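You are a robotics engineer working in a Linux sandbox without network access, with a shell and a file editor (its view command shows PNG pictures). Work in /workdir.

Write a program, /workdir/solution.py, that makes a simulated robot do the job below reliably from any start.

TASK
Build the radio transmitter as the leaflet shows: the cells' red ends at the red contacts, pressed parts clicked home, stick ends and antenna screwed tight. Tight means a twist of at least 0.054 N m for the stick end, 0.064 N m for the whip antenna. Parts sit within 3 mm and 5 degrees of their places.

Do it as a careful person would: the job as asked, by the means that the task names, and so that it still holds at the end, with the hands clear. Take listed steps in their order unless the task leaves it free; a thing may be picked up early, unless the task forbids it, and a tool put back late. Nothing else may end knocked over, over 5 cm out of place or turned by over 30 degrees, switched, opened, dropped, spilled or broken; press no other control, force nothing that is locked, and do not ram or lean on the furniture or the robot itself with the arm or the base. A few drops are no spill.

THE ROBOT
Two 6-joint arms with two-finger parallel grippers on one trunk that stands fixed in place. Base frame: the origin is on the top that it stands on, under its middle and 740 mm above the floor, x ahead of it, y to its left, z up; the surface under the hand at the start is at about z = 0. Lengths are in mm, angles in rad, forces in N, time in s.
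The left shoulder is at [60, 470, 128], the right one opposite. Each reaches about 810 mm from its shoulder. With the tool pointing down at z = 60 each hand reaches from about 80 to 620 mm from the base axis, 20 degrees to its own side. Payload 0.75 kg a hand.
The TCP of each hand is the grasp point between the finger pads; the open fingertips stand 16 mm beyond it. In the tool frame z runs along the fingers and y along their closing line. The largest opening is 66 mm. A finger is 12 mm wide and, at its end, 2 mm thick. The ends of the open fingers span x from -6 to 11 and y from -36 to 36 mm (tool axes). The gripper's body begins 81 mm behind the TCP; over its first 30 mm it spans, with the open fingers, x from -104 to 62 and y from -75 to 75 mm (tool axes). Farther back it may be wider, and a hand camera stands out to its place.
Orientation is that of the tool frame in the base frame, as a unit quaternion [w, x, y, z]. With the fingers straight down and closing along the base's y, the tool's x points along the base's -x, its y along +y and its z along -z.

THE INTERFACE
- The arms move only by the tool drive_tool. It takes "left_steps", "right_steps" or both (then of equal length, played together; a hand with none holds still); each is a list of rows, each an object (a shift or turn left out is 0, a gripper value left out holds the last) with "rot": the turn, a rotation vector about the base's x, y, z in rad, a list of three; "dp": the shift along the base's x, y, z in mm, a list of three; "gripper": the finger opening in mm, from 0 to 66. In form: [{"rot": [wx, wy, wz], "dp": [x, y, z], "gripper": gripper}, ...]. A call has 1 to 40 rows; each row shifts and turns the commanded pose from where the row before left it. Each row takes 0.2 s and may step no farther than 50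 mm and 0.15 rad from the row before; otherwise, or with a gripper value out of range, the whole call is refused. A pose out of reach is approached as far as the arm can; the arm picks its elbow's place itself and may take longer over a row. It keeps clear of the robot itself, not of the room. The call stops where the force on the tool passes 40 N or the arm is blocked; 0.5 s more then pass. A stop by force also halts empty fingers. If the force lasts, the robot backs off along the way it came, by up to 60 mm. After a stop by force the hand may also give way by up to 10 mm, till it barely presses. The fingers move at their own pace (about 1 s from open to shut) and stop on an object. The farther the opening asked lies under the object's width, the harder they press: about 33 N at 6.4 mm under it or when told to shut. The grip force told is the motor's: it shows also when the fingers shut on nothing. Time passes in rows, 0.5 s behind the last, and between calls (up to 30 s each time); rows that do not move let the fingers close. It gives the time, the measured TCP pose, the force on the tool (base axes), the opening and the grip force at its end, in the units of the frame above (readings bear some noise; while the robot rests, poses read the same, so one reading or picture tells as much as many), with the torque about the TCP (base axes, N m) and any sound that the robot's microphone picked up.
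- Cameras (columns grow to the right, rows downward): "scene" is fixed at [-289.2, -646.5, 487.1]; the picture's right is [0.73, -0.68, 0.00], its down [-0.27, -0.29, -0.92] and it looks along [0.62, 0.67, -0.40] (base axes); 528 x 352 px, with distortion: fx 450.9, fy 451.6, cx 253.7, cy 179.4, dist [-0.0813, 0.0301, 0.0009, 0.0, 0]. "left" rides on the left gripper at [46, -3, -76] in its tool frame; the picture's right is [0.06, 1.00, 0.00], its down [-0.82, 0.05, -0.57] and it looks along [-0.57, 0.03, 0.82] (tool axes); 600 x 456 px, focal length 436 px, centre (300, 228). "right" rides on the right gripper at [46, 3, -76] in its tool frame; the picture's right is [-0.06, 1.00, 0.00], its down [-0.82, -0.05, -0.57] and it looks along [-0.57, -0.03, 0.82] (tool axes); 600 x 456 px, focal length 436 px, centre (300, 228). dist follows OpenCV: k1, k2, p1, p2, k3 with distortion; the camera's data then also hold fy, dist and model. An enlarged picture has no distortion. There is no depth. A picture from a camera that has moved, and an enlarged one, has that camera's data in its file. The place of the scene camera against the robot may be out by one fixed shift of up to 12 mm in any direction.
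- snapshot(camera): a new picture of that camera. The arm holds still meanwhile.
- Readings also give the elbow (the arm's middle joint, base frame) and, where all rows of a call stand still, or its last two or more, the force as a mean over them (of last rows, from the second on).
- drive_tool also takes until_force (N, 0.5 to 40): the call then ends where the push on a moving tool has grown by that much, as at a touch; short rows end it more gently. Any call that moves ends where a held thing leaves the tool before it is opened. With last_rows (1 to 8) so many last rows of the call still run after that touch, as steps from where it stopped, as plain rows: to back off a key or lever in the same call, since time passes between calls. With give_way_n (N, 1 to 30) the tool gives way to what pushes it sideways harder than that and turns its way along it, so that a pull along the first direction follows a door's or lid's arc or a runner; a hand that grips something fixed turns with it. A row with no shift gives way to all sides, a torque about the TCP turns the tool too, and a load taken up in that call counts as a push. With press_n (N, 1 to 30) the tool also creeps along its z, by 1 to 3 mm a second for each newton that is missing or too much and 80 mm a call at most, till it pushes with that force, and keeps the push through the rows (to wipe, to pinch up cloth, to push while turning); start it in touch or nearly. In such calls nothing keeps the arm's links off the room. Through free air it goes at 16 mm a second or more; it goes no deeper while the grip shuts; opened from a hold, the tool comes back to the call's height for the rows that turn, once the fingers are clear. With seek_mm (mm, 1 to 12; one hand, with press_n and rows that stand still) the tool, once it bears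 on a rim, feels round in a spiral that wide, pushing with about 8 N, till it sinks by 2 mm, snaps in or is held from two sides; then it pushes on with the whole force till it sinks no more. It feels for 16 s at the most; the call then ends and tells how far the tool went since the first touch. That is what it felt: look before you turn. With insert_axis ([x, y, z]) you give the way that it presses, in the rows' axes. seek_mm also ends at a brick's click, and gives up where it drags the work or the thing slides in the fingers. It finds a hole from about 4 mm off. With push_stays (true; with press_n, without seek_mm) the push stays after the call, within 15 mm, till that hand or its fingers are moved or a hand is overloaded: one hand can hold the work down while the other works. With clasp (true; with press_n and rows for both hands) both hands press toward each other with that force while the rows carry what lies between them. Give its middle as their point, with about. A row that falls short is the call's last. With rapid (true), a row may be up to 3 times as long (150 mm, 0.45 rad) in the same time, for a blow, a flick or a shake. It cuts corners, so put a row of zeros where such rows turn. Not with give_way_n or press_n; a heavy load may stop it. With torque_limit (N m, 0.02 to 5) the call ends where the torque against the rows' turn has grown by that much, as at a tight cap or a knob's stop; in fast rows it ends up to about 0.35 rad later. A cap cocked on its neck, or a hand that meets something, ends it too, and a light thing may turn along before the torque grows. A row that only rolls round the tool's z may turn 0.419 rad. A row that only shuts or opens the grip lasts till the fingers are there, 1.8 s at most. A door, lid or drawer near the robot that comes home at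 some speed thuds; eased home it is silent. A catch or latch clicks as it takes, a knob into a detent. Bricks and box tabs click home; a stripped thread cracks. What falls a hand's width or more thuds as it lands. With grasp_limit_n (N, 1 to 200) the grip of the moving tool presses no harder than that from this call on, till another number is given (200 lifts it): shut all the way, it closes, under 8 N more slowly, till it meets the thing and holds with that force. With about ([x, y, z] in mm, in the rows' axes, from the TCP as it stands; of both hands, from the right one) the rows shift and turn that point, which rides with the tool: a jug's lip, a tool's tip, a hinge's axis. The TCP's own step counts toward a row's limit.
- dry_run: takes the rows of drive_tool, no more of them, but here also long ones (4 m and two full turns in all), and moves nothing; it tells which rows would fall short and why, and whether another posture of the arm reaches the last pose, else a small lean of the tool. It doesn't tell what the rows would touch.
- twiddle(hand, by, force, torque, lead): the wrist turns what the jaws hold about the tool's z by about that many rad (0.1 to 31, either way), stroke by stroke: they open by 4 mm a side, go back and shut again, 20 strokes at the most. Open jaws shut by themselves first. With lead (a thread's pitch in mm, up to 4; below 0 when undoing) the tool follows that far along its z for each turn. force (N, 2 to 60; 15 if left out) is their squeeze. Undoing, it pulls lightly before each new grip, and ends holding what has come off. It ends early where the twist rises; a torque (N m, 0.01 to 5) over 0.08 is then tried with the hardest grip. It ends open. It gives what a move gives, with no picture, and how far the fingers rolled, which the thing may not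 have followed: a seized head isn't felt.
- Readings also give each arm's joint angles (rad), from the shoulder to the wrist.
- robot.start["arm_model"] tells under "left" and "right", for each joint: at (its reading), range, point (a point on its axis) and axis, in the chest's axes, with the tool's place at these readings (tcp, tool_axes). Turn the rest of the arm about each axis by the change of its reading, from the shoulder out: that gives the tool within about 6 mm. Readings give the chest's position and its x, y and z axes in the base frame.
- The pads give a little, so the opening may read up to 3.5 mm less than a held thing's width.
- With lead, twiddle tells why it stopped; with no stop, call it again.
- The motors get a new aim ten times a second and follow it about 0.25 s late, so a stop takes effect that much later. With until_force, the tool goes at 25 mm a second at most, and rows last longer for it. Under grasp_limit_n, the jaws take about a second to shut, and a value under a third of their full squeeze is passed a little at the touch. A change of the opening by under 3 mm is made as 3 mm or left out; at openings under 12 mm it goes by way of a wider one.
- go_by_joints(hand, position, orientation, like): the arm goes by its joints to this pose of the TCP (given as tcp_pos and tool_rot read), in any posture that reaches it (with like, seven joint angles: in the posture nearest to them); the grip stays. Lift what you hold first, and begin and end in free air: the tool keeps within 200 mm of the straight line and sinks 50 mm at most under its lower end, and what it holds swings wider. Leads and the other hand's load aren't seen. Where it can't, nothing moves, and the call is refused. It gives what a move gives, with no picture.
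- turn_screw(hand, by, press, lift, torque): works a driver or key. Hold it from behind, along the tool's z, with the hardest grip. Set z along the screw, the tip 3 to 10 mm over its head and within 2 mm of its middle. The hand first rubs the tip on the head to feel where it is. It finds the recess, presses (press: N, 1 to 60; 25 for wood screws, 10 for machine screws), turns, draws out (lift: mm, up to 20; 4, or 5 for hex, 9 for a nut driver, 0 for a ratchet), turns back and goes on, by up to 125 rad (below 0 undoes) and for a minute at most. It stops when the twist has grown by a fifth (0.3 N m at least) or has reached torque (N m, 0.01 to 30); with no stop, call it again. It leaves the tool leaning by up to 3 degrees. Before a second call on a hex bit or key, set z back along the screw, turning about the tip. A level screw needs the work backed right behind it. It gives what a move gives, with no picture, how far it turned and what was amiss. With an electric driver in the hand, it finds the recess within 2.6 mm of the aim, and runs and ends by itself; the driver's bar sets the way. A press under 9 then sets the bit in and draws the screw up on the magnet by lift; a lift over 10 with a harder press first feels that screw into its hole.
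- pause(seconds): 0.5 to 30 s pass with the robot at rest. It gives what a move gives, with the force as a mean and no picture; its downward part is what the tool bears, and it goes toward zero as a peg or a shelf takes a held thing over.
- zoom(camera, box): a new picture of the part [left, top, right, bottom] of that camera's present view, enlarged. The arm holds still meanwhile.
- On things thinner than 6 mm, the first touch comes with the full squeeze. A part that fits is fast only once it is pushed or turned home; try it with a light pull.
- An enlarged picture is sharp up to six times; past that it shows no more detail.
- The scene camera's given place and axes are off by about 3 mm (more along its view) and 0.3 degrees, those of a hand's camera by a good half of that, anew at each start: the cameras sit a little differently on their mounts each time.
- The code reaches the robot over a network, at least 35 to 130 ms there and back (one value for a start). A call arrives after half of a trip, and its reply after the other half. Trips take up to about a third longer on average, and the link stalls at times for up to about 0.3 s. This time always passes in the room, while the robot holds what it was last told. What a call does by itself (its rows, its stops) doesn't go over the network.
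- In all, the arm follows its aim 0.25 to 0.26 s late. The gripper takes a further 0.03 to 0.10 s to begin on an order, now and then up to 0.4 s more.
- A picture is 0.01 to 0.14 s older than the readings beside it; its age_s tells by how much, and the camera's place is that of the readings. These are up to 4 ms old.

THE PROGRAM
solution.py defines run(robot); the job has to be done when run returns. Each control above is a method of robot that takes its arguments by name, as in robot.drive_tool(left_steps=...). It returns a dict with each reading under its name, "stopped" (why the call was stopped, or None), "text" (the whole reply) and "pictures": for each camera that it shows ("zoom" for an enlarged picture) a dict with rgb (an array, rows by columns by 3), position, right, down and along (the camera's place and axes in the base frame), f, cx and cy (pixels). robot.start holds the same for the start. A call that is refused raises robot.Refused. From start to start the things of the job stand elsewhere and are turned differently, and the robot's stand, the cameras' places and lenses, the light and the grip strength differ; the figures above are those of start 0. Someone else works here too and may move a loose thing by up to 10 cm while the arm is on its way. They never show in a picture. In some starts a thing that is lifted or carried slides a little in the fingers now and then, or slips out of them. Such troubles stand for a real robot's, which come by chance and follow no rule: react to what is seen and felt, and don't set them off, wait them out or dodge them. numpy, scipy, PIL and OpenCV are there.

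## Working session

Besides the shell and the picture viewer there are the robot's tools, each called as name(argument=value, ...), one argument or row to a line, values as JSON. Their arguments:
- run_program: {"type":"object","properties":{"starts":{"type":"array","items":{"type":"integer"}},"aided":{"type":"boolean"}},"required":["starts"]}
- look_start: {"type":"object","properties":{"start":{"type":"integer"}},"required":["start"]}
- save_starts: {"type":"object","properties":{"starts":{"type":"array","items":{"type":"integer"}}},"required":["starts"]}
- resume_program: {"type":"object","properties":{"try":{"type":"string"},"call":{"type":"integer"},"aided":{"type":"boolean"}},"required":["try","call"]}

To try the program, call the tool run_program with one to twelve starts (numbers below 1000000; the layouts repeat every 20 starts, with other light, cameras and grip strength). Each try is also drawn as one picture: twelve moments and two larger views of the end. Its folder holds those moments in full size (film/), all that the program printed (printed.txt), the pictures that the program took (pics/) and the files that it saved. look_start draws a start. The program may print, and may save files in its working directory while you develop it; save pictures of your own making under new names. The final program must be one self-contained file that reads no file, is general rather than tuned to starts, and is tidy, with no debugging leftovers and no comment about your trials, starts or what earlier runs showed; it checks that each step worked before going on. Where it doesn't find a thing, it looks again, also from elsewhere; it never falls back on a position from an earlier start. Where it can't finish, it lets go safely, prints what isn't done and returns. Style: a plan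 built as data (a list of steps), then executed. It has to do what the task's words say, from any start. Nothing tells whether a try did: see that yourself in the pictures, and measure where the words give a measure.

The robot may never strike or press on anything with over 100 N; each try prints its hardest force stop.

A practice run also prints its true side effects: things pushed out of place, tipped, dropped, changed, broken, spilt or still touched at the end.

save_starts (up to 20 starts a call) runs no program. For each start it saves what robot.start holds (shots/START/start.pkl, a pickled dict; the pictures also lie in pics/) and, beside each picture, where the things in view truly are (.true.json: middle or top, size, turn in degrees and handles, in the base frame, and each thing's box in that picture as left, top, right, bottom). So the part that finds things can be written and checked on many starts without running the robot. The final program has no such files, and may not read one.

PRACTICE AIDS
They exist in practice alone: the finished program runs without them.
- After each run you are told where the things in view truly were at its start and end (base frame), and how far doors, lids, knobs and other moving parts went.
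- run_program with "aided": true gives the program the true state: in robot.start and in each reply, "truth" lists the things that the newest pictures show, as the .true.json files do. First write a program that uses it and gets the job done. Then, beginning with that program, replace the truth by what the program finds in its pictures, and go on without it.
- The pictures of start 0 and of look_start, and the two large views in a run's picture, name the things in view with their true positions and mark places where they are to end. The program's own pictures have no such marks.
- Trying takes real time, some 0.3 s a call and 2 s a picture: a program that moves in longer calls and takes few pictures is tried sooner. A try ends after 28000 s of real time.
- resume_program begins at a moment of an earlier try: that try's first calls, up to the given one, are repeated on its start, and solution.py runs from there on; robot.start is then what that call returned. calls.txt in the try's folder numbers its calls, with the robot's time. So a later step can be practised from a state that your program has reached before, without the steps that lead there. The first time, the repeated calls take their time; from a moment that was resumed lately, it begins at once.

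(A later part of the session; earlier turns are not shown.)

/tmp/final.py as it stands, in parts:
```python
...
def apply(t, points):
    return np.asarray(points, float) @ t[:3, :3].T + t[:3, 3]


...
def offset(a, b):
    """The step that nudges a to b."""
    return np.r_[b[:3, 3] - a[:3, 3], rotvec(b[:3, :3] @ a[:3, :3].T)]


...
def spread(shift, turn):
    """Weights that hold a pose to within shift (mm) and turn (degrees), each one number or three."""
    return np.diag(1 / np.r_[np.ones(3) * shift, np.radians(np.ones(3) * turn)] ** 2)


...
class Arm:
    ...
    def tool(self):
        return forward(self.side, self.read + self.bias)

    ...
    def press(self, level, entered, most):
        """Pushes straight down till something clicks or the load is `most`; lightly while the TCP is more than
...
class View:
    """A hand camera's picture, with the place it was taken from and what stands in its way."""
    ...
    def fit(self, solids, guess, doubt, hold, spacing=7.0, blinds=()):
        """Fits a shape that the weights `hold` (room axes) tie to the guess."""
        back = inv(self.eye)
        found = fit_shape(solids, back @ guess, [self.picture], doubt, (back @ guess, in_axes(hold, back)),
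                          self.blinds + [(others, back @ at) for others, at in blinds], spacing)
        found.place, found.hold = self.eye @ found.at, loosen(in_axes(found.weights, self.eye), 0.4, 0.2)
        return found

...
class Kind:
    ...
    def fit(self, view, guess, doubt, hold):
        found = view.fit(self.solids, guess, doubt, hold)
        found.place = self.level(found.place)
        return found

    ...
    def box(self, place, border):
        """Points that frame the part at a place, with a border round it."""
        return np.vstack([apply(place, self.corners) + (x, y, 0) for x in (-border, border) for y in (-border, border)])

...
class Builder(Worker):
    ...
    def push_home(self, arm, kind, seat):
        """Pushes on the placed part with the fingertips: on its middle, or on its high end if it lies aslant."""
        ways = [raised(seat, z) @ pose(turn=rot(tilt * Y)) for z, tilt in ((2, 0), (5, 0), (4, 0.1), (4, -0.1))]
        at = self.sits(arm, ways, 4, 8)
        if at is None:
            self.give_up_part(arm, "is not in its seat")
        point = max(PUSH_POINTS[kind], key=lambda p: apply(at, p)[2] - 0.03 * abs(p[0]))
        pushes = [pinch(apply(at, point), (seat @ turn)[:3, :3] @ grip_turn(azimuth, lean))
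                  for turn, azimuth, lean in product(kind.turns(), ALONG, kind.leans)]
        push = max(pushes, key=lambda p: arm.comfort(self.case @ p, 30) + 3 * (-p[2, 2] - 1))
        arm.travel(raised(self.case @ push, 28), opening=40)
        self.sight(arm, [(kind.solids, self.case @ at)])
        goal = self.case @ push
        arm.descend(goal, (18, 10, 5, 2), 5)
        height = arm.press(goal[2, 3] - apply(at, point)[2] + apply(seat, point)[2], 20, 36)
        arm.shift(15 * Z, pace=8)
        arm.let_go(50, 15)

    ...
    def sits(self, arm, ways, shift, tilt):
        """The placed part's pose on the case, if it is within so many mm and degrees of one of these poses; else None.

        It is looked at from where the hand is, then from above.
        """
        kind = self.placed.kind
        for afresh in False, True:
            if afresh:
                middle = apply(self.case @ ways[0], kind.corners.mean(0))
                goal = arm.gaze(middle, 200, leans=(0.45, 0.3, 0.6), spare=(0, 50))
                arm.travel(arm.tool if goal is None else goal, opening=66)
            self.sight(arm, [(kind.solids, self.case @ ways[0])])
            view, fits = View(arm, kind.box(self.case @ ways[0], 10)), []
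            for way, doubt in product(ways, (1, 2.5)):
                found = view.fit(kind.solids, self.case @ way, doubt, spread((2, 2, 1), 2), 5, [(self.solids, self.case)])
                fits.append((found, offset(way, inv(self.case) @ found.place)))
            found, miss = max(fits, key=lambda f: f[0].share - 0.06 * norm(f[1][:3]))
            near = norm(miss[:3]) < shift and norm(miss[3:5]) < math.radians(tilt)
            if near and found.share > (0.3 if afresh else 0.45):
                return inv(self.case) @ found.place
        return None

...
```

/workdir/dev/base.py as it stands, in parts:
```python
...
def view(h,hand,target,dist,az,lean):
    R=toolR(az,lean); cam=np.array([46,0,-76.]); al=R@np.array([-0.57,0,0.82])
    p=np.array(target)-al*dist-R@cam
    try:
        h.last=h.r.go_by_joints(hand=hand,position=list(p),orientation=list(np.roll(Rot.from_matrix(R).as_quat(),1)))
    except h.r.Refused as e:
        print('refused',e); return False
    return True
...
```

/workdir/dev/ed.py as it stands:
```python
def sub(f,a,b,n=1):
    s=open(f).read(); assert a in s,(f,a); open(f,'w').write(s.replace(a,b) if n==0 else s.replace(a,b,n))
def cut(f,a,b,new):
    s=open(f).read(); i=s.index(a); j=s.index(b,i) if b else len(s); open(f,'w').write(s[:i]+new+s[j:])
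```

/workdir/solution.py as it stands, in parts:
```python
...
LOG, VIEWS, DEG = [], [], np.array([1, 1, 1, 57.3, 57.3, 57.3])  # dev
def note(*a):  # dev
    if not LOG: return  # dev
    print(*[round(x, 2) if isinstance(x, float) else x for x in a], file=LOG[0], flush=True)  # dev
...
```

```bash
cd /workdir/dev; python3 - <<'E'
from ed import *
sub('job.py', """            view, fits = View(arm, kind.box(self.case @ ways[0], 10)), []
            for way, doubt in product(ways, (1, 2.5)):
                found = view.fit(kind.solids, self.case @ way, doubt, spread((2, 2, 1), 2), 5, [(self.solids, self.case)])
""", """            view, fits, blinds = View(arm, kind.box(self.case @ ways[0], 10)), [], [(self.solids, self.case)]
            for way, doubt in product(ways, (1, 2.5)):
                found = view.fit(kind.solids, self.case @ way, doubt, spread((2, 2, 1), 2), 5, blinds)
""")
sub('job.py', """        height = arm.press(goal[2, 3] - apply(at, point)[2] + apply(seat, point)[2], 20, 36)
        note("pushed", point, offset(seat, at) * DEG, height, arm.heard)  # dev
""", """        arm.press(goal[2, 3] - apply(at, point)[2] + apply(seat, point)[2], 20, 36)
        note("pushed", point, offset(seat, at) * DEG, arm.tool[:3, 3], arm.heard)  # dev
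""")
E
python3 final.py /tmp/final.py && cp /tmp/final.py /workdir/solution.py; grep -n "HACK\|RESUME\|note(\|# dev\|pickle\|imwrite\|open(" /workdir/solution.py; cp /tmp/final.py old3/final_062.py; sed -n 254,270p work.py
```

```text
unused local spots score
undefined set()
2051 lines
            raise Trouble("the fingers don't get hold of the %s" % kind.name)
        arm.held, part.width, part.pinched = part, width, apply(grasp, (3, 0, 16))
        arm.gone = np.vstack([arm.gone, apply(part.place, kind.points)])
        arm.lost.pop(kind.name, None)
        self.tall = {other: points for other, points in self.tall.items() if other.name != kind.name}
        arm.shift(22 * Z, pace=6)
        if kind.side and self.on_case(part.place[:3, 3]):
            self.check_free(arm)

    def check_free(self, arm):
        """Makes sure that the case hasn't come up along with a part that was taken out of it."""
        try:
            self.sight(arm)
        except Trouble:
            part = arm.held
            arm.shift(-26 * Z, pace=3, until_force=8)
            arm.let_go(part.width + 6)
```

```bash
cd /workdir/dev; cat parts.py; cat shapes.py
```

```text
from find import *

# ---------------------------------------------------------------- the kit's parts


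def pinch(point, turn):
    """The tool's pose that has the point between the fingertips."""
    return pose(point - turn @ (3, 0, 16), turn)


def laid(solids, axle, foot):
    """A shape on its side, its foot toward x."""
    return [solid.moved(pose((foot, 0, axle), rot(-Y * math.pi / 2))) for solid in solids]


class Kind:
    """A sort of part.

    side: the arm on whose side it is laid out. period: the turn after which it is the same again (0: round).
    grips: (the point between the fingertips, the width there, the azimuths that the hand may have).
    entry: how far above its place it meets its seat. rest: how it lies on a flat top.
    axle: the height of its axis, if it lies on its side; foot: how far along that axis its foot is. beyond: how far
    its middle should lie beyond the fingers, seen from the hand's camera, for the best view of it and of its seat.
    facing: the side of the case where that camera should be, if the part hides the case from elsewhere.
    """

    proof, likeness = 0.55, 1.0  # the share of its outline that proves it; the score it has among spots

    def __init__(self, name, solids, side, period, grips, entry, leans=(0, 0.25, -0.25), rest=np.eye(4), axle=0.0,
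                 foot=0.0, beyond=0.0, facing=np.zeros(3)):
        self.name, self.solids, self.side, self.period, self.grips = name, solids, side, period, grips
        self.entry, self.leans, self.rest, self.axle, self.foot, self.beyond = entry, leans, rest, axle, foot, beyond
        self.facing, self.points = facing, cloud(solids)
        low, high = self.points.min(0), self.points.max(0)
        self.corners = np.array(list(product(*zip(low, high))))
        self.radius, self.height = float(np.linalg.norm(self.points[:, :2], axis=1).max()), high[2]

    def spots(self, views, count, level=0.0):
        return spots(views, self.solids, raised(self.rest, level), self.period, count)

    def fit(self, view, guess, doubt, hold):
        found = view.fit(self.solids, guess, doubt, hold)
        found.place = self.level(found.place)
        return found

    def grasps(self):
        """The TCP's poses in the part's frame, each with the width that the fingers meet."""
        for point, width, azimuths in self.grips:
            for turn in (grip_turn(azimuth, lean) for azimuth in azimuths for lean in self.leans):
                yield pinch(point, turn), width

    def box(self, place, border):
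        """Points that frame the part at a place, with a border round it."""
        return np.vstack([apply(place, self.corners) + (x, y, 0) for x in (-border, border) for y in (-border, border)])

    def level(self, place):
        """The same place for a part that rolls on its axle, with its z as upright as can be."""
        if not self.axle:
            return place
        x = place[:3, 0]
        y = unit(np.cross(Z, x))
        return pose(apply(place, self.axle * Z) - self.axle * np.cross(x, y), np.c_[x, y, np.cross(x, y)])

    def jogs(self, place):
        """Places close to one, shifted and tipped about the part's middle."""
        middle = pose(self.corners.mean(0))
        for way, shift, tip in product((X, Y), (-5, 0, 5), (-0.22, 0, 0.22)):
            yield place @ middle @ pose(shift * way, rot(tip * np.cross(Z, way))) @ inv(middle)

    def turns(self):
        return [flat(0, 0, 0, yaw) for yaw in np.arange(0, 6.28, self.period or math.pi / 8)]


class Knurled(Kind):
    """A stick end, upright or lying; it is found by its edges and stripes."""

    @property
    def proof(self):
        return 0.5 if self.axle else 0.3

    @property
    def likeness(self):
        return 0.5 if self.axle else 0.8

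    def spots(self, views, count, level=0.0):
        return knurled_spots(views, bool(self.axle), level, count)

    def fit(self, view, guess, doubt, hold):
        if not self.axle:
            return super().fit(view, guess, doubt, hold)
        place, striped = stripes(view, guess)
        outlined = view.fit(self.solids, place, 1, spread((1, 1, 3), (0.5, 0.5, 2))).share
        found = Fit(inv(view.eye) @ place, math.sqrt(striped * outlined), 100, hold)
        found.place, found.hold = place, hold
        return found


class Toppled(Kind):
    """A square part on its side, where a fall may leave it."""

    likeness = 2.0

    def level(self, place):
        return place


class Part:
    """A part that has been found: its place in the room, and its pose in the hand while it is held."""

    def __init__(self, kind, place, hold):
        self.kind, self.solids, self.corners = kind, kind.solids, kind.corners
        self.place, self.hold, self.around = place, hold, np.zeros((0, 3))
        self.in_hand = self.width = self.seat = None
        self.pinched = None  # the point of it that the fingertips shut on
        self.turned, self.stops, self.tight = 0.0, 0, False  # how its screwing has gone


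ALONG, ACROSS, ROUND = (0, math.pi), (math.pi / 2, -math.pi / 2), np.arange(16) * math.pi / 8
CASE_FLOOR, CASE_SHELL = case_floor(), case_shell()
WALL_GRIPS = [((0, -64.5, 19), 3, ALONG), ((-28, 64.5, 19), 3, ALONG), ((28, 64.5, 19), 3, ALONG)]
BUTTON = (0, 20, 46)
BOSS_GRIPS = [((0, 3, 36), 24, ACROSS)]
CELL = Kind("cell", CELL_SHAPE, "right", 2 * math.pi, [((x, 0, 4), 17.7, ALONG) for x in range(-27, 28, 3)], 16,
            axle=9, beyond=6)
MODULE = Kind("radio module", MODULE_SHAPE, "left", math.pi, [((0, y, 9), 26.1, ACROSS) for y in (-9, 0, 9)]
              + [((x, 0, 10), 34.1, ALONG) for x in (-6, 0, 6)], 5)
RED, BLUE = (Kind(paint + " gimbal", gimbal_shape(paint), "right", math.pi / 2,
                  [((0, 0, 11.5), 45.8, ALONG + ACROSS)], 8) for paint in ("red", "blue"))
PLATE = Kind("face plate", plate_shape(), "left", 2 * math.pi, [((0, 3, 6), 24, ACROSS)], 8, rest=pose(8 * Z), facing=Y)
SCREEN = Kind("screen", SCREEN_SHAPE, "left", math.pi, [((x, 0, 7.3), 29.8, ALONG) for x in range(-21, 22, 7)]
              + [((0, 0, 7.3), 58, ACROSS)], 4)
KNOB = Kind("trim knob", KNOB_SHAPE, "right", 0, [((0, 0, 4), 17, ROUND)], 9)
STICK = Knurled("stick end", STICK_SHAPE, "right", 0, [((0, 0, 7), 12, ROUND)], 9, (0,))
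ANTENNA = Kind("whip antenna", ANTENNA_SHAPE, "right", 0, [((0, 0, 3.5), 15.3, ROUND)], 8, (0,))
PUSH_POINTS = {CELL: [(x, 0, 17.6) for x in (0, -20, 20)], MODULE: [(0, 0, 17.75)], PLATE: [(0, 0, 16.2)],
               SCREEN: [(x, 0, 11.9) for x in (0, -16, 16)], KNOB: [(0, 0, 15)]}
BORES = {STICK.name: 2.2, KNOB.name: 2.9}
UPTURNED = {kind: Kind(kind.name, [kind.solids[0].moved(pose(Z * kind.height, rot(X * math.pi)))], "right", 0,
                       kind.grips, 0) for kind in (STICK, KNOB)}
LYING = {
    STICK: Knurled(STICK.name, laid([lathe([(5.95, 0.5), (5.95, 19.5)], "steel", sides=40)], 6, 10), "right", math.pi,
                   [((x, 0, 3), 12, ALONG) for x in (-5, 0, 5)]
                   + [((0, y, 3), 20, ACROSS) for y in (-4.5, -2.5, 0, 2.5, 4.5)], 0, axle=6, foot=10),
    KNOB: Kind(KNOB.name, laid([lathe([(8.5, 0.3), (8.5, 14.7)], "yellow", sides=48)], 8.5, 7.5), "right", math.pi,
               [((0, 0, 4), 17, ALONG)] + [((0, y, 4), 15, ACROSS) for y in (-4, 0, 4)], 0, axle=8.5, foot=7.5),
    ANTENNA: Kind(ANTENNA.name, laid(ANTENNA_SHAPE, 7.65, 25), "right", 2 * math.pi,
                  [((x, 0, 3.5), 11, ALONG) for x in (0, -10, -20)], 0, axle=7.65, foot=25),
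    **{kind: Toppled(kind.name, laid(kind.solids, 22.9, 10.4), "right", 2 * math.pi,
                     [((0, 0, z), 45.8, ALONG) for z in (21, 30)], 0, axle=22.9, foot=10.4) for kind in (RED, BLUE)},
}
from geom import *

# ---------------------------------------------------------------- the kit's shapes, each about the middle of its foot


def case_floor():
    """What lies inside the open case."""
    solids = [slab((-82, 82), (-60, 60), (3, 6.5), "green"), slab((-10, 10), (25, 33), (6.5, 7), "blind")]
    solids += fence((0, 16), (14.5, 18.5), 2.6, (6.5, 11.5), (1.5, 2.5), "black")
    for side, paint in ((-1, "red"), (1, "blue")):
        solids += fence((50 * side, 20), (23.4, 23.4), 2.7, (6.5, 14.55), (1.5, 2.5), paint)
        for end, contact in ((1, "red"), (-1, "black")):
            solids.append(bar([(33.15, 6.5), (37.6, 6.5), (37.6, 25.5), (36.6, 25.5), (33.15, 23.8)], (-8, 8), contact,
                              flat(42 * side, -38, 0, (1 - end) * math.pi / 2)))
            x = 42 * side + 22 * end
            solids.append(slab((x - 3, x + 3), (-47.25, -28.75), (6.5, 10.25), "grey"))
            solids += [bar([(9.25, 6.5), (12.5, 6.5), (12.5, 21.8), (11.5, 21.8), (9.25, 18.8)], (-3, 3), "grey",
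                           flat(x, -38, 0, k * math.pi / 2)) for k in (-1, 1)]
    return solids


def case_shell():
    """The case's walls and the three posts that stand out of it."""
    solids = [bar([(near - 3, 3), (near, 3), (near, 30), (near - 3, 30)], (8 - half, half - 8), "black",
                  flat(0, 0, 0, k * math.pi / 2)) for k, (near, half) in enumerate([(88, 66), (66, 88)] * 2)]
    for side in (-1, 1):
        solids.append(slab(sorted((88 * side, 94 * side)), (-50, 42), (0, 28), "blind"))
        solids += [slab(sorted((80 * side, 88 * side)), sorted((58 * end, 66 * end)), (0, 30), "blind")
                   for end in (-1, 1)]
        solids += [lathe([(5.5, 6.5), (5.5, 30), (4, 35)], "blind", (74 * side, 54), 12),
                   lathe([(2.76, 30), (2.76, 41.8), (1.76, 42.8)], "steel", (74 * side, 54), 24)]
    return solids + [lathe([(6, 6.5), (6, 30)], "blind", (0, 54), 12),
                     lathe([(4.77, 30), (4.77, 35.1)], "yellow", (0, 54), 24),
                     lathe([(3.08, 35.1), (3.08, 41.9), (2.08, 42.9)], "yellow", (0, 54), 24)]


def gimbal_shape(paint):
    ring = lathe([(20.2, 20.8), (20.2, 29.6), (19, 30.8)], paint, sides=48,
                 holes=[lathe([(15.95, 20.8), (15.95, 30.8)], paint, sides=48)])
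    return [slab((-22.9, 22.9), (-22.9, 22.9), (0, 20.8), "black", 0.6), ring,
            lathe([(13.5, 20.8), (13.5, 28.6), (9.5, 30.8), (4.5, 32.6)], "black"),
            lathe([(4.5, 28), (4.5, 35.6)], "black", sides=16),
            lathe([(2.05, 35.6), (2.05, 43.1), (0.85, 44.3)], "steel", sides=16),
            *(lathe([(1.9, 20), (1.9, 21.5)], "white", (x, y), 16) for x in (-19.2, 19.2) for y in (-19.2, 19.2))]


def plate_shape():
    holes = [lathe([(r, 0), (r, 3.1)], "white", at, 48 if r > 10 else 24)
             for r, at in ((20.9, (-50, 20)), (20.9, (50, 20)), (5.15, (-74, 54)), (5.15, (74, 54)), (5.55, (0, 54)))]
    return [slab((-88, 88), (-66, 66), (0, 3.1), "white", 7.1, holes),
            slab((-12, 12), (-9, 33), (3.1, 16.2), "white", 3), lathe([(6, 15), (6, 16.25)], "black", (0, 20)),
            *fence((0, -36), (29.5, 15.5), 2.6, (3.1, 6.85), (1.5, 2.5), "black")]


MODULE_SHAPE = [slab((-13.07, 13.07), (-17.05, 17.05), (3.3, 14.5), "orange", 0.5),
                slab((-14.05, 14.05), (-18, 18), (0, 3.3), "blue"),
                *(slab((x - 0.95, x + 0.95), (-15.05, 15.05), (14.5, 17.75), "orange") for x in range(-10, 11, 5))]
SCREEN_SHAPE = [slab((-29, 29), (-14.9, 14.9), (0, 11.5), "black", 0.3),
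                slab((-25.15, 25.15), (-11.55, 11.55), (11.5, 11.9), "white")]
CELL_SHAPE = [solid.moved(pose(9 * Z, rot(Y * math.pi / 2))) for solid in (
    lathe([(8.1, -32.4), (8.87, -31.6), (8.87, 22.3)], "green", sides=40),
    lathe([(9, 22.3), (9, 31.4), (8.2, 32.2)], "red", sides=40),
    lathe([(4.1, 32.2), (4.1, 32.5)], "white", sides=24), lathe([(7.2, -32.5), (7.2, -31.4)], "white"))]
KNOB_SHAPE = [lathe([(8.5, 0), (8.5, 13.9)], "yellow", sides=48),
              lathe([(8.1, 13.9), (7.2, 15)], "yellow bevel", sides=48),
              lathe([(7.2, 14.9), (7.2, 15.02)], "yellow top", sides=48)]
STICK_SHAPE = [lathe([(6, 0), (6, 19)], "steel", sides=40), lathe([(5.65, 19), (5, 20)], "steel bevel", sides=40),
               lathe([(5, 19.9), (5, 20.02)], "steel top", sides=40)]
ANTENNA_SHAPE = [lathe([(7.3, 0), (7.65, 0.6), (7.65, 13.25), (7.3, 13.85)], "yellow", sides=40),
                 lathe([(5.87, 13.85), (4.65, 65.5), (3, 69)], "black")]
FINGER = Solid([(8.1, 0.3, 16), (-2.1, 0.3, 16), (8.1, 1.9, 16), (-2.1, 1.9, 16), (24, 0.3, -60), (-15, 0.3, -60),
                (29, 25, -60), (-15, 25, -60)], "black")
FINGERS = [FINGER, Solid(FINGER.points * (1, -1, 1), "black")]
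```

```bash
cd /workdir/dev; cat arm.py
```

```text
from kin import *
from fit import *
from shapes import *

# ---------------------------------------------------------------- moving and looking

SAG = np.array([0, -15, -8, 0, 0, 0]) * 1e-3  # a resting joint's command minus its angle
PLAY = np.array([2, 9, 5, 2, 2.5, 2.5]) * 1e-3  # how far friction lets the command run ahead of that
STIFFNESS = np.array([70, 265, 235, 30, 50, 10]) * 1e3  # N mm a radian
HAND_CORNERS = np.array([(x, y, z) for x in (-104, 62) for y in (-75, 75) for z in (-81, -130)]
                        + [(x, y, 16) for x in (-3, 9) for y in (-36, 36)], float)
HAND_BALLS = np.array([(0, y, z, radius) for y in (-30, 30) for z, radius in ((-35, 13), (-87, 26), (-165, 64))])


class Trouble(Exception):
    """A step did not go as it should."""


def camera_of(data):
    axes = np.array([data["right"], data["down"], data["along"]]).T
    return pose(data["position"], Rotation.from_matrix(axes).as_matrix())


def overreach(tool):
    """How far the hand stands out beyond the far edge of the work, where the leaflet leans."""
    x, y, z = apply(tool, np.vstack([HAND_CORNERS, (HAND_CORNERS + HAND_CORNERS[::-1]) / 2])).T
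    return max(0.0, float(np.minimum(x - 0.45 * z - 395, 345 - np.abs(y)).max()))


class Arm:
    """One arm with its camera. Poses are true ones: the readings put right by the calibration."""

    def __init__(self, robot, side):
        self.robot, self.side, self.sign = robot, side, 1 if side == "left" else -1
        self.bias, self.way = np.zeros(6), np.zeros(6)  # what the joints' readings lack, and the way each last moved
        self.glide = []  # the upward force that friction feigns while the tool sinks freely
        self.held, self.heard, self.sightings, self.floor = None, [], [], 85.0
        self.lost = {}  # where parts were last known to be before they got loose, by their names
        self.views, self.gone = [], None  # the last survey of its side of the table, and points on what has left since
        self.stale = True
        self.take(robot.start)
        self.read_mount = inv(forward(side, self.read)) @ camera_of(robot.start["pictures"][side])
        self.mount, self.lens = self.read_mount, Picture(robot.start["pictures"][side])

    def take(self, reply):
        side, sign = self.side, -self.sign
        q = np.array(reply[side + "_joint angles"])[[0, 1, 3, 4, 5, 6]] * (sign, 1, 1, sign, 1, sign)
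        miss = np.r_[reply[side + "_tcp_pos"] - forward(side, q)[:3, 3], np.zeros(6)]
        self.read = q + np.linalg.lstsq(np.vstack([jacobian(side, q)[:3], 200 * np.eye(6)]), miss, rcond=None)[0]
        self.width, self.force = reply[side + "_width"], np.array(reply[side + "_contact_force"])
        self.reply = reply
        self.heard += [line[7:] for line in reply["text"].splitlines() if line.startswith("heard: ")]
        [note("   SAID", side, l[:150]) for l in reply["text"].splitlines() if not l.startswith(("left_", "right_", "chest", "time", "stops so", "left joints", "right joints", "pict"))] if reply is not self.robot.start else 0  # dev
        return reply

    @property
    def tool(self):
        return forward(self.side, self.read + self.bias)

    @property
    def eye(self):
        return self.tool @ self.mount

    def margin(self, tool):
        """How far a pose is from the joints' limits, in rad, and from the arm's own foot, 200 mm counting as one."""
        q, balls = backward(self.side, tool) - self.bias, apply(tool, HAND_BALLS[:, :3])
        aside = np.linalg.norm(balls[:, :2] - SHOULDER[self.side][:2], axis=1)
        apart = np.hypot(aside, np.maximum(balls[:, 2] - 43, 0)) - HAND_BALLS[:, 3]
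        return float(min((q - LIMITS[0]).min(), (LIMITS[1] - q).min(), (apart.min() - 136) / 200))

    def drive(self, rows, **options):
        reply = self.take(self.robot.drive_tool(**{self.side + "_steps": rows}, **options))
        if self.held and self.width < self.held.width * 0.6 - 1:
            name, self.held = self.held.kind.name, None
            self.lost[name] = self.tool[:3, 3]
            raise Trouble("the %s slipped out of the fingers" % name)
        return reply

    def move(self, goal, pace=45.0, opening=None):
        """One straight move, with each joint's sag and friction allowed for."""
        want = backward(self.side, goal) - self.bias

        def along(start, end, shares):
            """Poses on the straight line, drawn toward the joints' own path as far as the reach asks for it."""
            a, b = forward(self.side, start)[:3, 3], forward(self.side, end)[:3, 3]
            for bow in (0, 0.5, 1):
                path = [forward(self.side, start + t * (end - start)) for t in shares]
                path = [pose(bow * p[:3, 3] + (1 - bow) * (a + t * (b - a)), p[:3, :3]) for t, p in zip(shares, path)]
                waists, _, elbows = np.array([backward(self.side, p)[:3] for p in path]).T
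                if elbows.min() > min(start[2], end[2], LIMITS[0, 2] + 0.1) - 0.02 \
                        and np.abs(waists).max() < max(abs(start[0]), abs(end[0]), LIMITS[1, 0]) + 0.005:
                    break
            return path

        arrival = want - backward(self.side, along(self.read, want, [0.8])[0])
        way = np.where(np.abs(want - self.read) > 6e-4, np.sign(arrival), self.way)
        start, end = self.read + SAG + PLAY * self.way, want + SAG + PLAY * way
        steps = np.array([offset(a, b) for a, b in pairwise(along(start, end, np.linspace(0, 1, 9)))])
        spin = 0.135 if self.held and self.held.kind.radius > 60 else 0.33
        count = int(max(8 * np.linalg.norm(steps[:, :3], axis=1).max() / pace, np.abs(end - start)[:5].max() / 0.17,
                        8 * np.linalg.norm(steps[:, 3:], axis=1).max() / spin)) + 1
        rows = [{"dp": list(step[:3]), "rot": list(step[3:])}
                for step in (offset(a, b) for a, b in pairwise(along(start, end, np.linspace(0, 1, count + 1))))]
        if opening is not None:
            rows[0]["gripper"] = float(opening)
        self.way, rapid = way, any(norm(row["rot"]) > 0.148 for row in rows)
        rows += [{}] * (1 + rapid)
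        for first in range(0, len(rows), 40):
            reply = self.drive(rows[first:first + 40], rapid=rapid)
            if reply["stopped"]:
                break
        return reply

    def shift(self, step, turn=(0, 0, 0), pace=20.0, opening=None, **options):
        """A plain shift of the command, for short ways; the fingers first go to the opening, if one is given."""
        before, height, count = self.read, self.tool[2, 3], int(max(norm(step) / pace, norm(turn) / 0.1)) + 1
        rows = [{"dp": list(np.divide(step, count)), "rot": list(np.divide(turn, count))}] * count
        self.drive(([] if opening is None else [{"gripper": float(min(opening, 66))}]) + rows, **options)
        self.way = np.where(np.abs(self.read - before) > 2e-3, np.sign(self.read - before), self.way)
        if height - self.tool[2, 3] > max(-0.85 * step[2], 4):
            self.glide = self.glide[-6:] + [self.force[2]]

    def load(self):
        """How hard the tool bears on something under it, after a way down."""
        return max(0.0, self.force[2] - np.median(self.glide or [5.0]))

    def lowest(self, tool):
        """How far the hand, with what it holds, reaches below the TCP."""
        points = [HAND_CORNERS] + ([apply(self.held.in_hand, self.held.corners)] if self.held else [])
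        return float(-(np.vstack(points) @ tool[2, :3]).min())

    def travel(self, goal, floor=None, opening=None):
        """Goes to the goal: up, across with the hand above the floor height, and down."""
        here, floor = self.tool, floor or self.floor
        if norm(offset(here, goal)[:2]) > 12 or norm(offset(here, goal)[3:]) > 0.15:
            ends = [pose(Z * max(0.0, floor + self.lowest(t) - t[2, 3])) @ t for t in (here, goal)]
            if ends[0][2, 3] > here[2, 3] + 5:
                self.move(ends[0], pace=25)
            if ends[1][2, 3] > goal[2, 3] + 5:
                self.move(ends[1], opening=opening)
        reply = self.move(goal, pace=30 if self.held else 45, opening=opening)
        note("travel short", self.side, reply["stopped"], offset(self.tool, goal)) if reply["stopped"] or "reach" in reply["text"] else None  # dev
        if reply["stopped"] or norm(offset(self.tool, goal)[:3]) > 25:
            raise Trouble("the %s hand was held up on its way" % self.side)

    def descend(self, goal, heights, opening=None):
        """Comes down onto the goal by way of these heights, put right at each. False if something is in the way."""
        for k, height in enumerate(heights):
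            miss = offset(self.tool, raised(goal, height))
            miss[2] *= not 0 < miss[2] < 3
            turning = k == 0 and miss[2] < -5 and norm(miss[3:]) > 0.008
            self.shift(miss[:3], miss[3:] * turning, opening=None if k else opening)
            note("   down", height, offset(pose(Z * height) @ goal, self.tool) * DEG, self.force, self.load())  # dev
            short = self.tool[2, 3] - goal[2, 3] - height
            if self.reply["stopped"] or (short > max(1.8, 3.5 - height) and self.load() > 6.5):
                return False
        return short < 9

    def comfort(self, tool, lift=0.0):
        """How well a pose, and a lift from it, suit the arm: joints off their limits, away from the leaflet, near."""
        if lift:
            return min(self.comfort(tool), self.comfort(raised(tool, lift)))
        margin = self.margin(tool)
        roll = abs(backward(self.side, tool)[5] - self.read[5])
        return min(margin, 0.2) - (margin < 0) - 0.005 * overreach(tool) - 0.008 * roll

    def gaze(self, point, distance, azimuths=np.arange(12) * math.pi / 6, leans=(0.6, 0.45), spare=(0,)):
        """The most comfortable pose in which the camera looks at the point; lean 0.6 looks straight down.

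        spare lists by how much the distance may grow where the arm has no room otherwise.
        """
        options = []
        for azimuth, lean, more in product(azimuths, leans, spare):
            turn = grip_turn(azimuth, lean)
            tool = pose(point - turn @ (self.mount[:3, 2] * (distance + more) + self.mount[:3, 3]), turn)
            score = self.comfort(tool) - 0.001 * more - 0.2 * abs(lean - leans[0]) - (overreach(tool) > 5)
            options.append((score, tool))
        score, tool = max(options, key=lambda o: o[0])
        return tool if score > -0.5 else None

    def give(self):
        """How the soft joints let the tool shift and turn for each newton that pushes it up."""
        slope = jacobian(self.side, self.read)
        return slope @ (slope[2] / STIFFNESS)

    def press(self, level, entered, most):
        """Pushes straight down till something clicks or the load is `most`; lightly while the TCP is more than
        `entered` above its level at the end of the way.

        Under the load the tool would drift and lean, so the command is led against that. The push is taken off
        again. Gives how far above `level` the TCP was under the load.
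        """
        give, up = self.give(), np.eye(6)[2]
        softness, drift = give[2], give / give[2] - up
        lag, led, blocked = softness * max(self.load() - 2, 0), 0.0, 0.0
        while not self.clicked() and self.force[2] < 36 and self.tool[2, 3] > level - 4 \
                and lag < softness * (most if self.tool[2, 3] < level + entered else min(most, 8)):
            height, down = self.tool[2, 3], 1.5 + blocked
            step = -down * up - drift * (lag + blocked * down - led)
            led = lag + blocked * down
            if self.drive([{"dp": list(step[:3]), "rot": list(step[3:])}, {}])["stopped"]:
                return self.tool[2, 3] - level
            blocked = np.clip(1 - (height - self.tool[2, 3]) / down, 0, 1)
            lag = max(0.0, lag + down - (height - self.tool[2, 3]))
            note("   press", lag / softness, self.tool[2, 3] - level, self.tool[:2, 3], self.force, self.width)  # dev
        height, step = self.tool[2, 3], lag * up + led * drift
        self.shift(step[:3], step[3:], pace=5)
        return height - level

    def clicked(self):
        return any("snap" in sound or "click" in sound for sound in self.heard)

    def lean(self, force):
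        """Bears down with so many newtons more. Gives the turn that the command now has against the tool."""
        step = -self.give() * force
        self.shift(step[:3], step[3:], pace=3)
        return rot(step[3:])

    def twist(self, angle, lead, limit):
        """Turns the held part clockwise about its axis; slowly, if a torque limit is given. True if that stops it."""
        axis = lead @ forward(self.side, self.read + SAG + PLAY * self.way)[:3, 2]
        about = forward(self.side, self.read)[:3, 0] * self.held.in_hand[0, 3]
        pace, options = (0.14, {"torque_limit": limit}) if limit else (0.28, {"rapid": True})
        count = int(angle / pace) + 1
        rows = [{"rot": list(axis * angle / count)}] * count + [{}] * 2
        stopped = self.drive(rows, about=list(about), **options)["stopped"]
        if stopped and "torque" not in stopped:
            raise Trouble("the %s hand was held up while turning" % self.side)
        return bool(stopped)

    def grip(self, opening, squeeze=200):
        self.drive([{"gripper": float(opening)}, {}], grasp_limit_n=squeeze)

    def let_go(self, opening, lift=35.0):
        self.held = None
        self.shift(lift * Z, pace=10, opening=opening)

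    def picture(self, points=None):
        """A picture from the hand's camera, enlarged round the points if they are given."""
        if points is None:
            data = self.robot.snapshot(camera=self.side)["pictures"][self.side]
        else:
            size = self.lens.size
            pixels = np.clip(self.lens.project(apply(inv(self.eye), points)), 0, size)
            half = size / 2 * np.clip((np.ptp(pixels, axis=0) / size).max(), 0.25, 1.0)
            middle = np.clip((pixels.min(0) + pixels.max(0)) / 2, half, size - half)
            box = [int(round(v)) for v in (*(middle - half), *(middle + half))]
            data = self.robot.zoom(camera=self.side, box=box)["pictures"]["zoom"]
        self.read = backward(self.side, camera_of(data) @ inv(self.read_mount))
        self.last = data  # dev
        return Picture(data)

    def blinds(self):
        """The fingers, and what they hold, in the camera's frame."""
        tool = inv(self.mount)
        out = [([finger], tool @ flat(0, sign * (self.width / 2 - 1.5), 1.5)) for finger, sign in zip(FINGERS, (1, -1))]
        return out + ([(self.held.solids, tool @ self.held.in_hand)] if self.held else [])

    def calibrate(self):
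        """Finds the joints' bias and the camera's mount from the sightings of the case, which lies flat on the table.

        Sightings are kept in one list for each place where the case stood. Gives the last of those places.
        """
        waist = np.eye(6)[0] * self.bias[0]  # one arm alone can't tell its waist's bias
        doubt = np.r_[np.radians([1, 1, 1.2, 3, 3, 3]), [1.5] * 3, [0.005] * 3, 1.0,  # joints, mount, table height
                      [1e3, 1e3, 10] * len(self.sightings)]
        values, columns = np.zeros(len(doubt)), range(13, len(doubt), 3)
        for k, ((read, found), *_) in zip(columns, self.sightings):
            case = forward(self.side, read + self.bias) @ self.mount @ found.at
            values[k:k + 3] = *case[:2, 3], heading(case[:3, 0])
        for stage in range(6):
            weights, pull = np.diag(doubt ** -2.0), -values * doubt ** -2.0 * (np.arange(len(doubt)) < 13)
            for k, read, found in ((k, *sighting) for k, series in zip(columns, self.sightings) for sighting in series):
                tool, axes, points = chain(self.side, read + waist + values[:6])
                eye = tool @ nudge(self.read_mount, values[6:12])
                case, own = eye @ found.at, tool[:3, :3].T
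                slope = np.zeros((6, len(doubt)))
                slope[:, :6] = np.c_[np.cross(axes, case[:3, 3] - points), axes].T
                slope[:3, 6:9] = own.T
                slope[:, 9:12] = np.c_[np.cross(own, case[:3, 3] - eye[:3, 3]), own].T
                slope[[2, 0, 1, 5], [12, k, k + 1, k + 2]] = -1
                miss = offset(case, flat(*values[k:k + 2], values[12], values[k + 2]))
                trust = loosen(in_axes(found.weights, eye), 0.3, 0.12)
                trust /= 1 + max(0.0, miss @ trust @ miss / 20 - 1) * (stage > 2)
                weights += slope.T @ trust @ slope
                pull += slope.T @ trust @ miss
            values += np.linalg.solve(weights, pull)
        self.bias, self.mount = waist + values[:6], nudge(self.read_mount, values[6:12])
        return flat(*values[-3:-1], values[12], values[-1])
```

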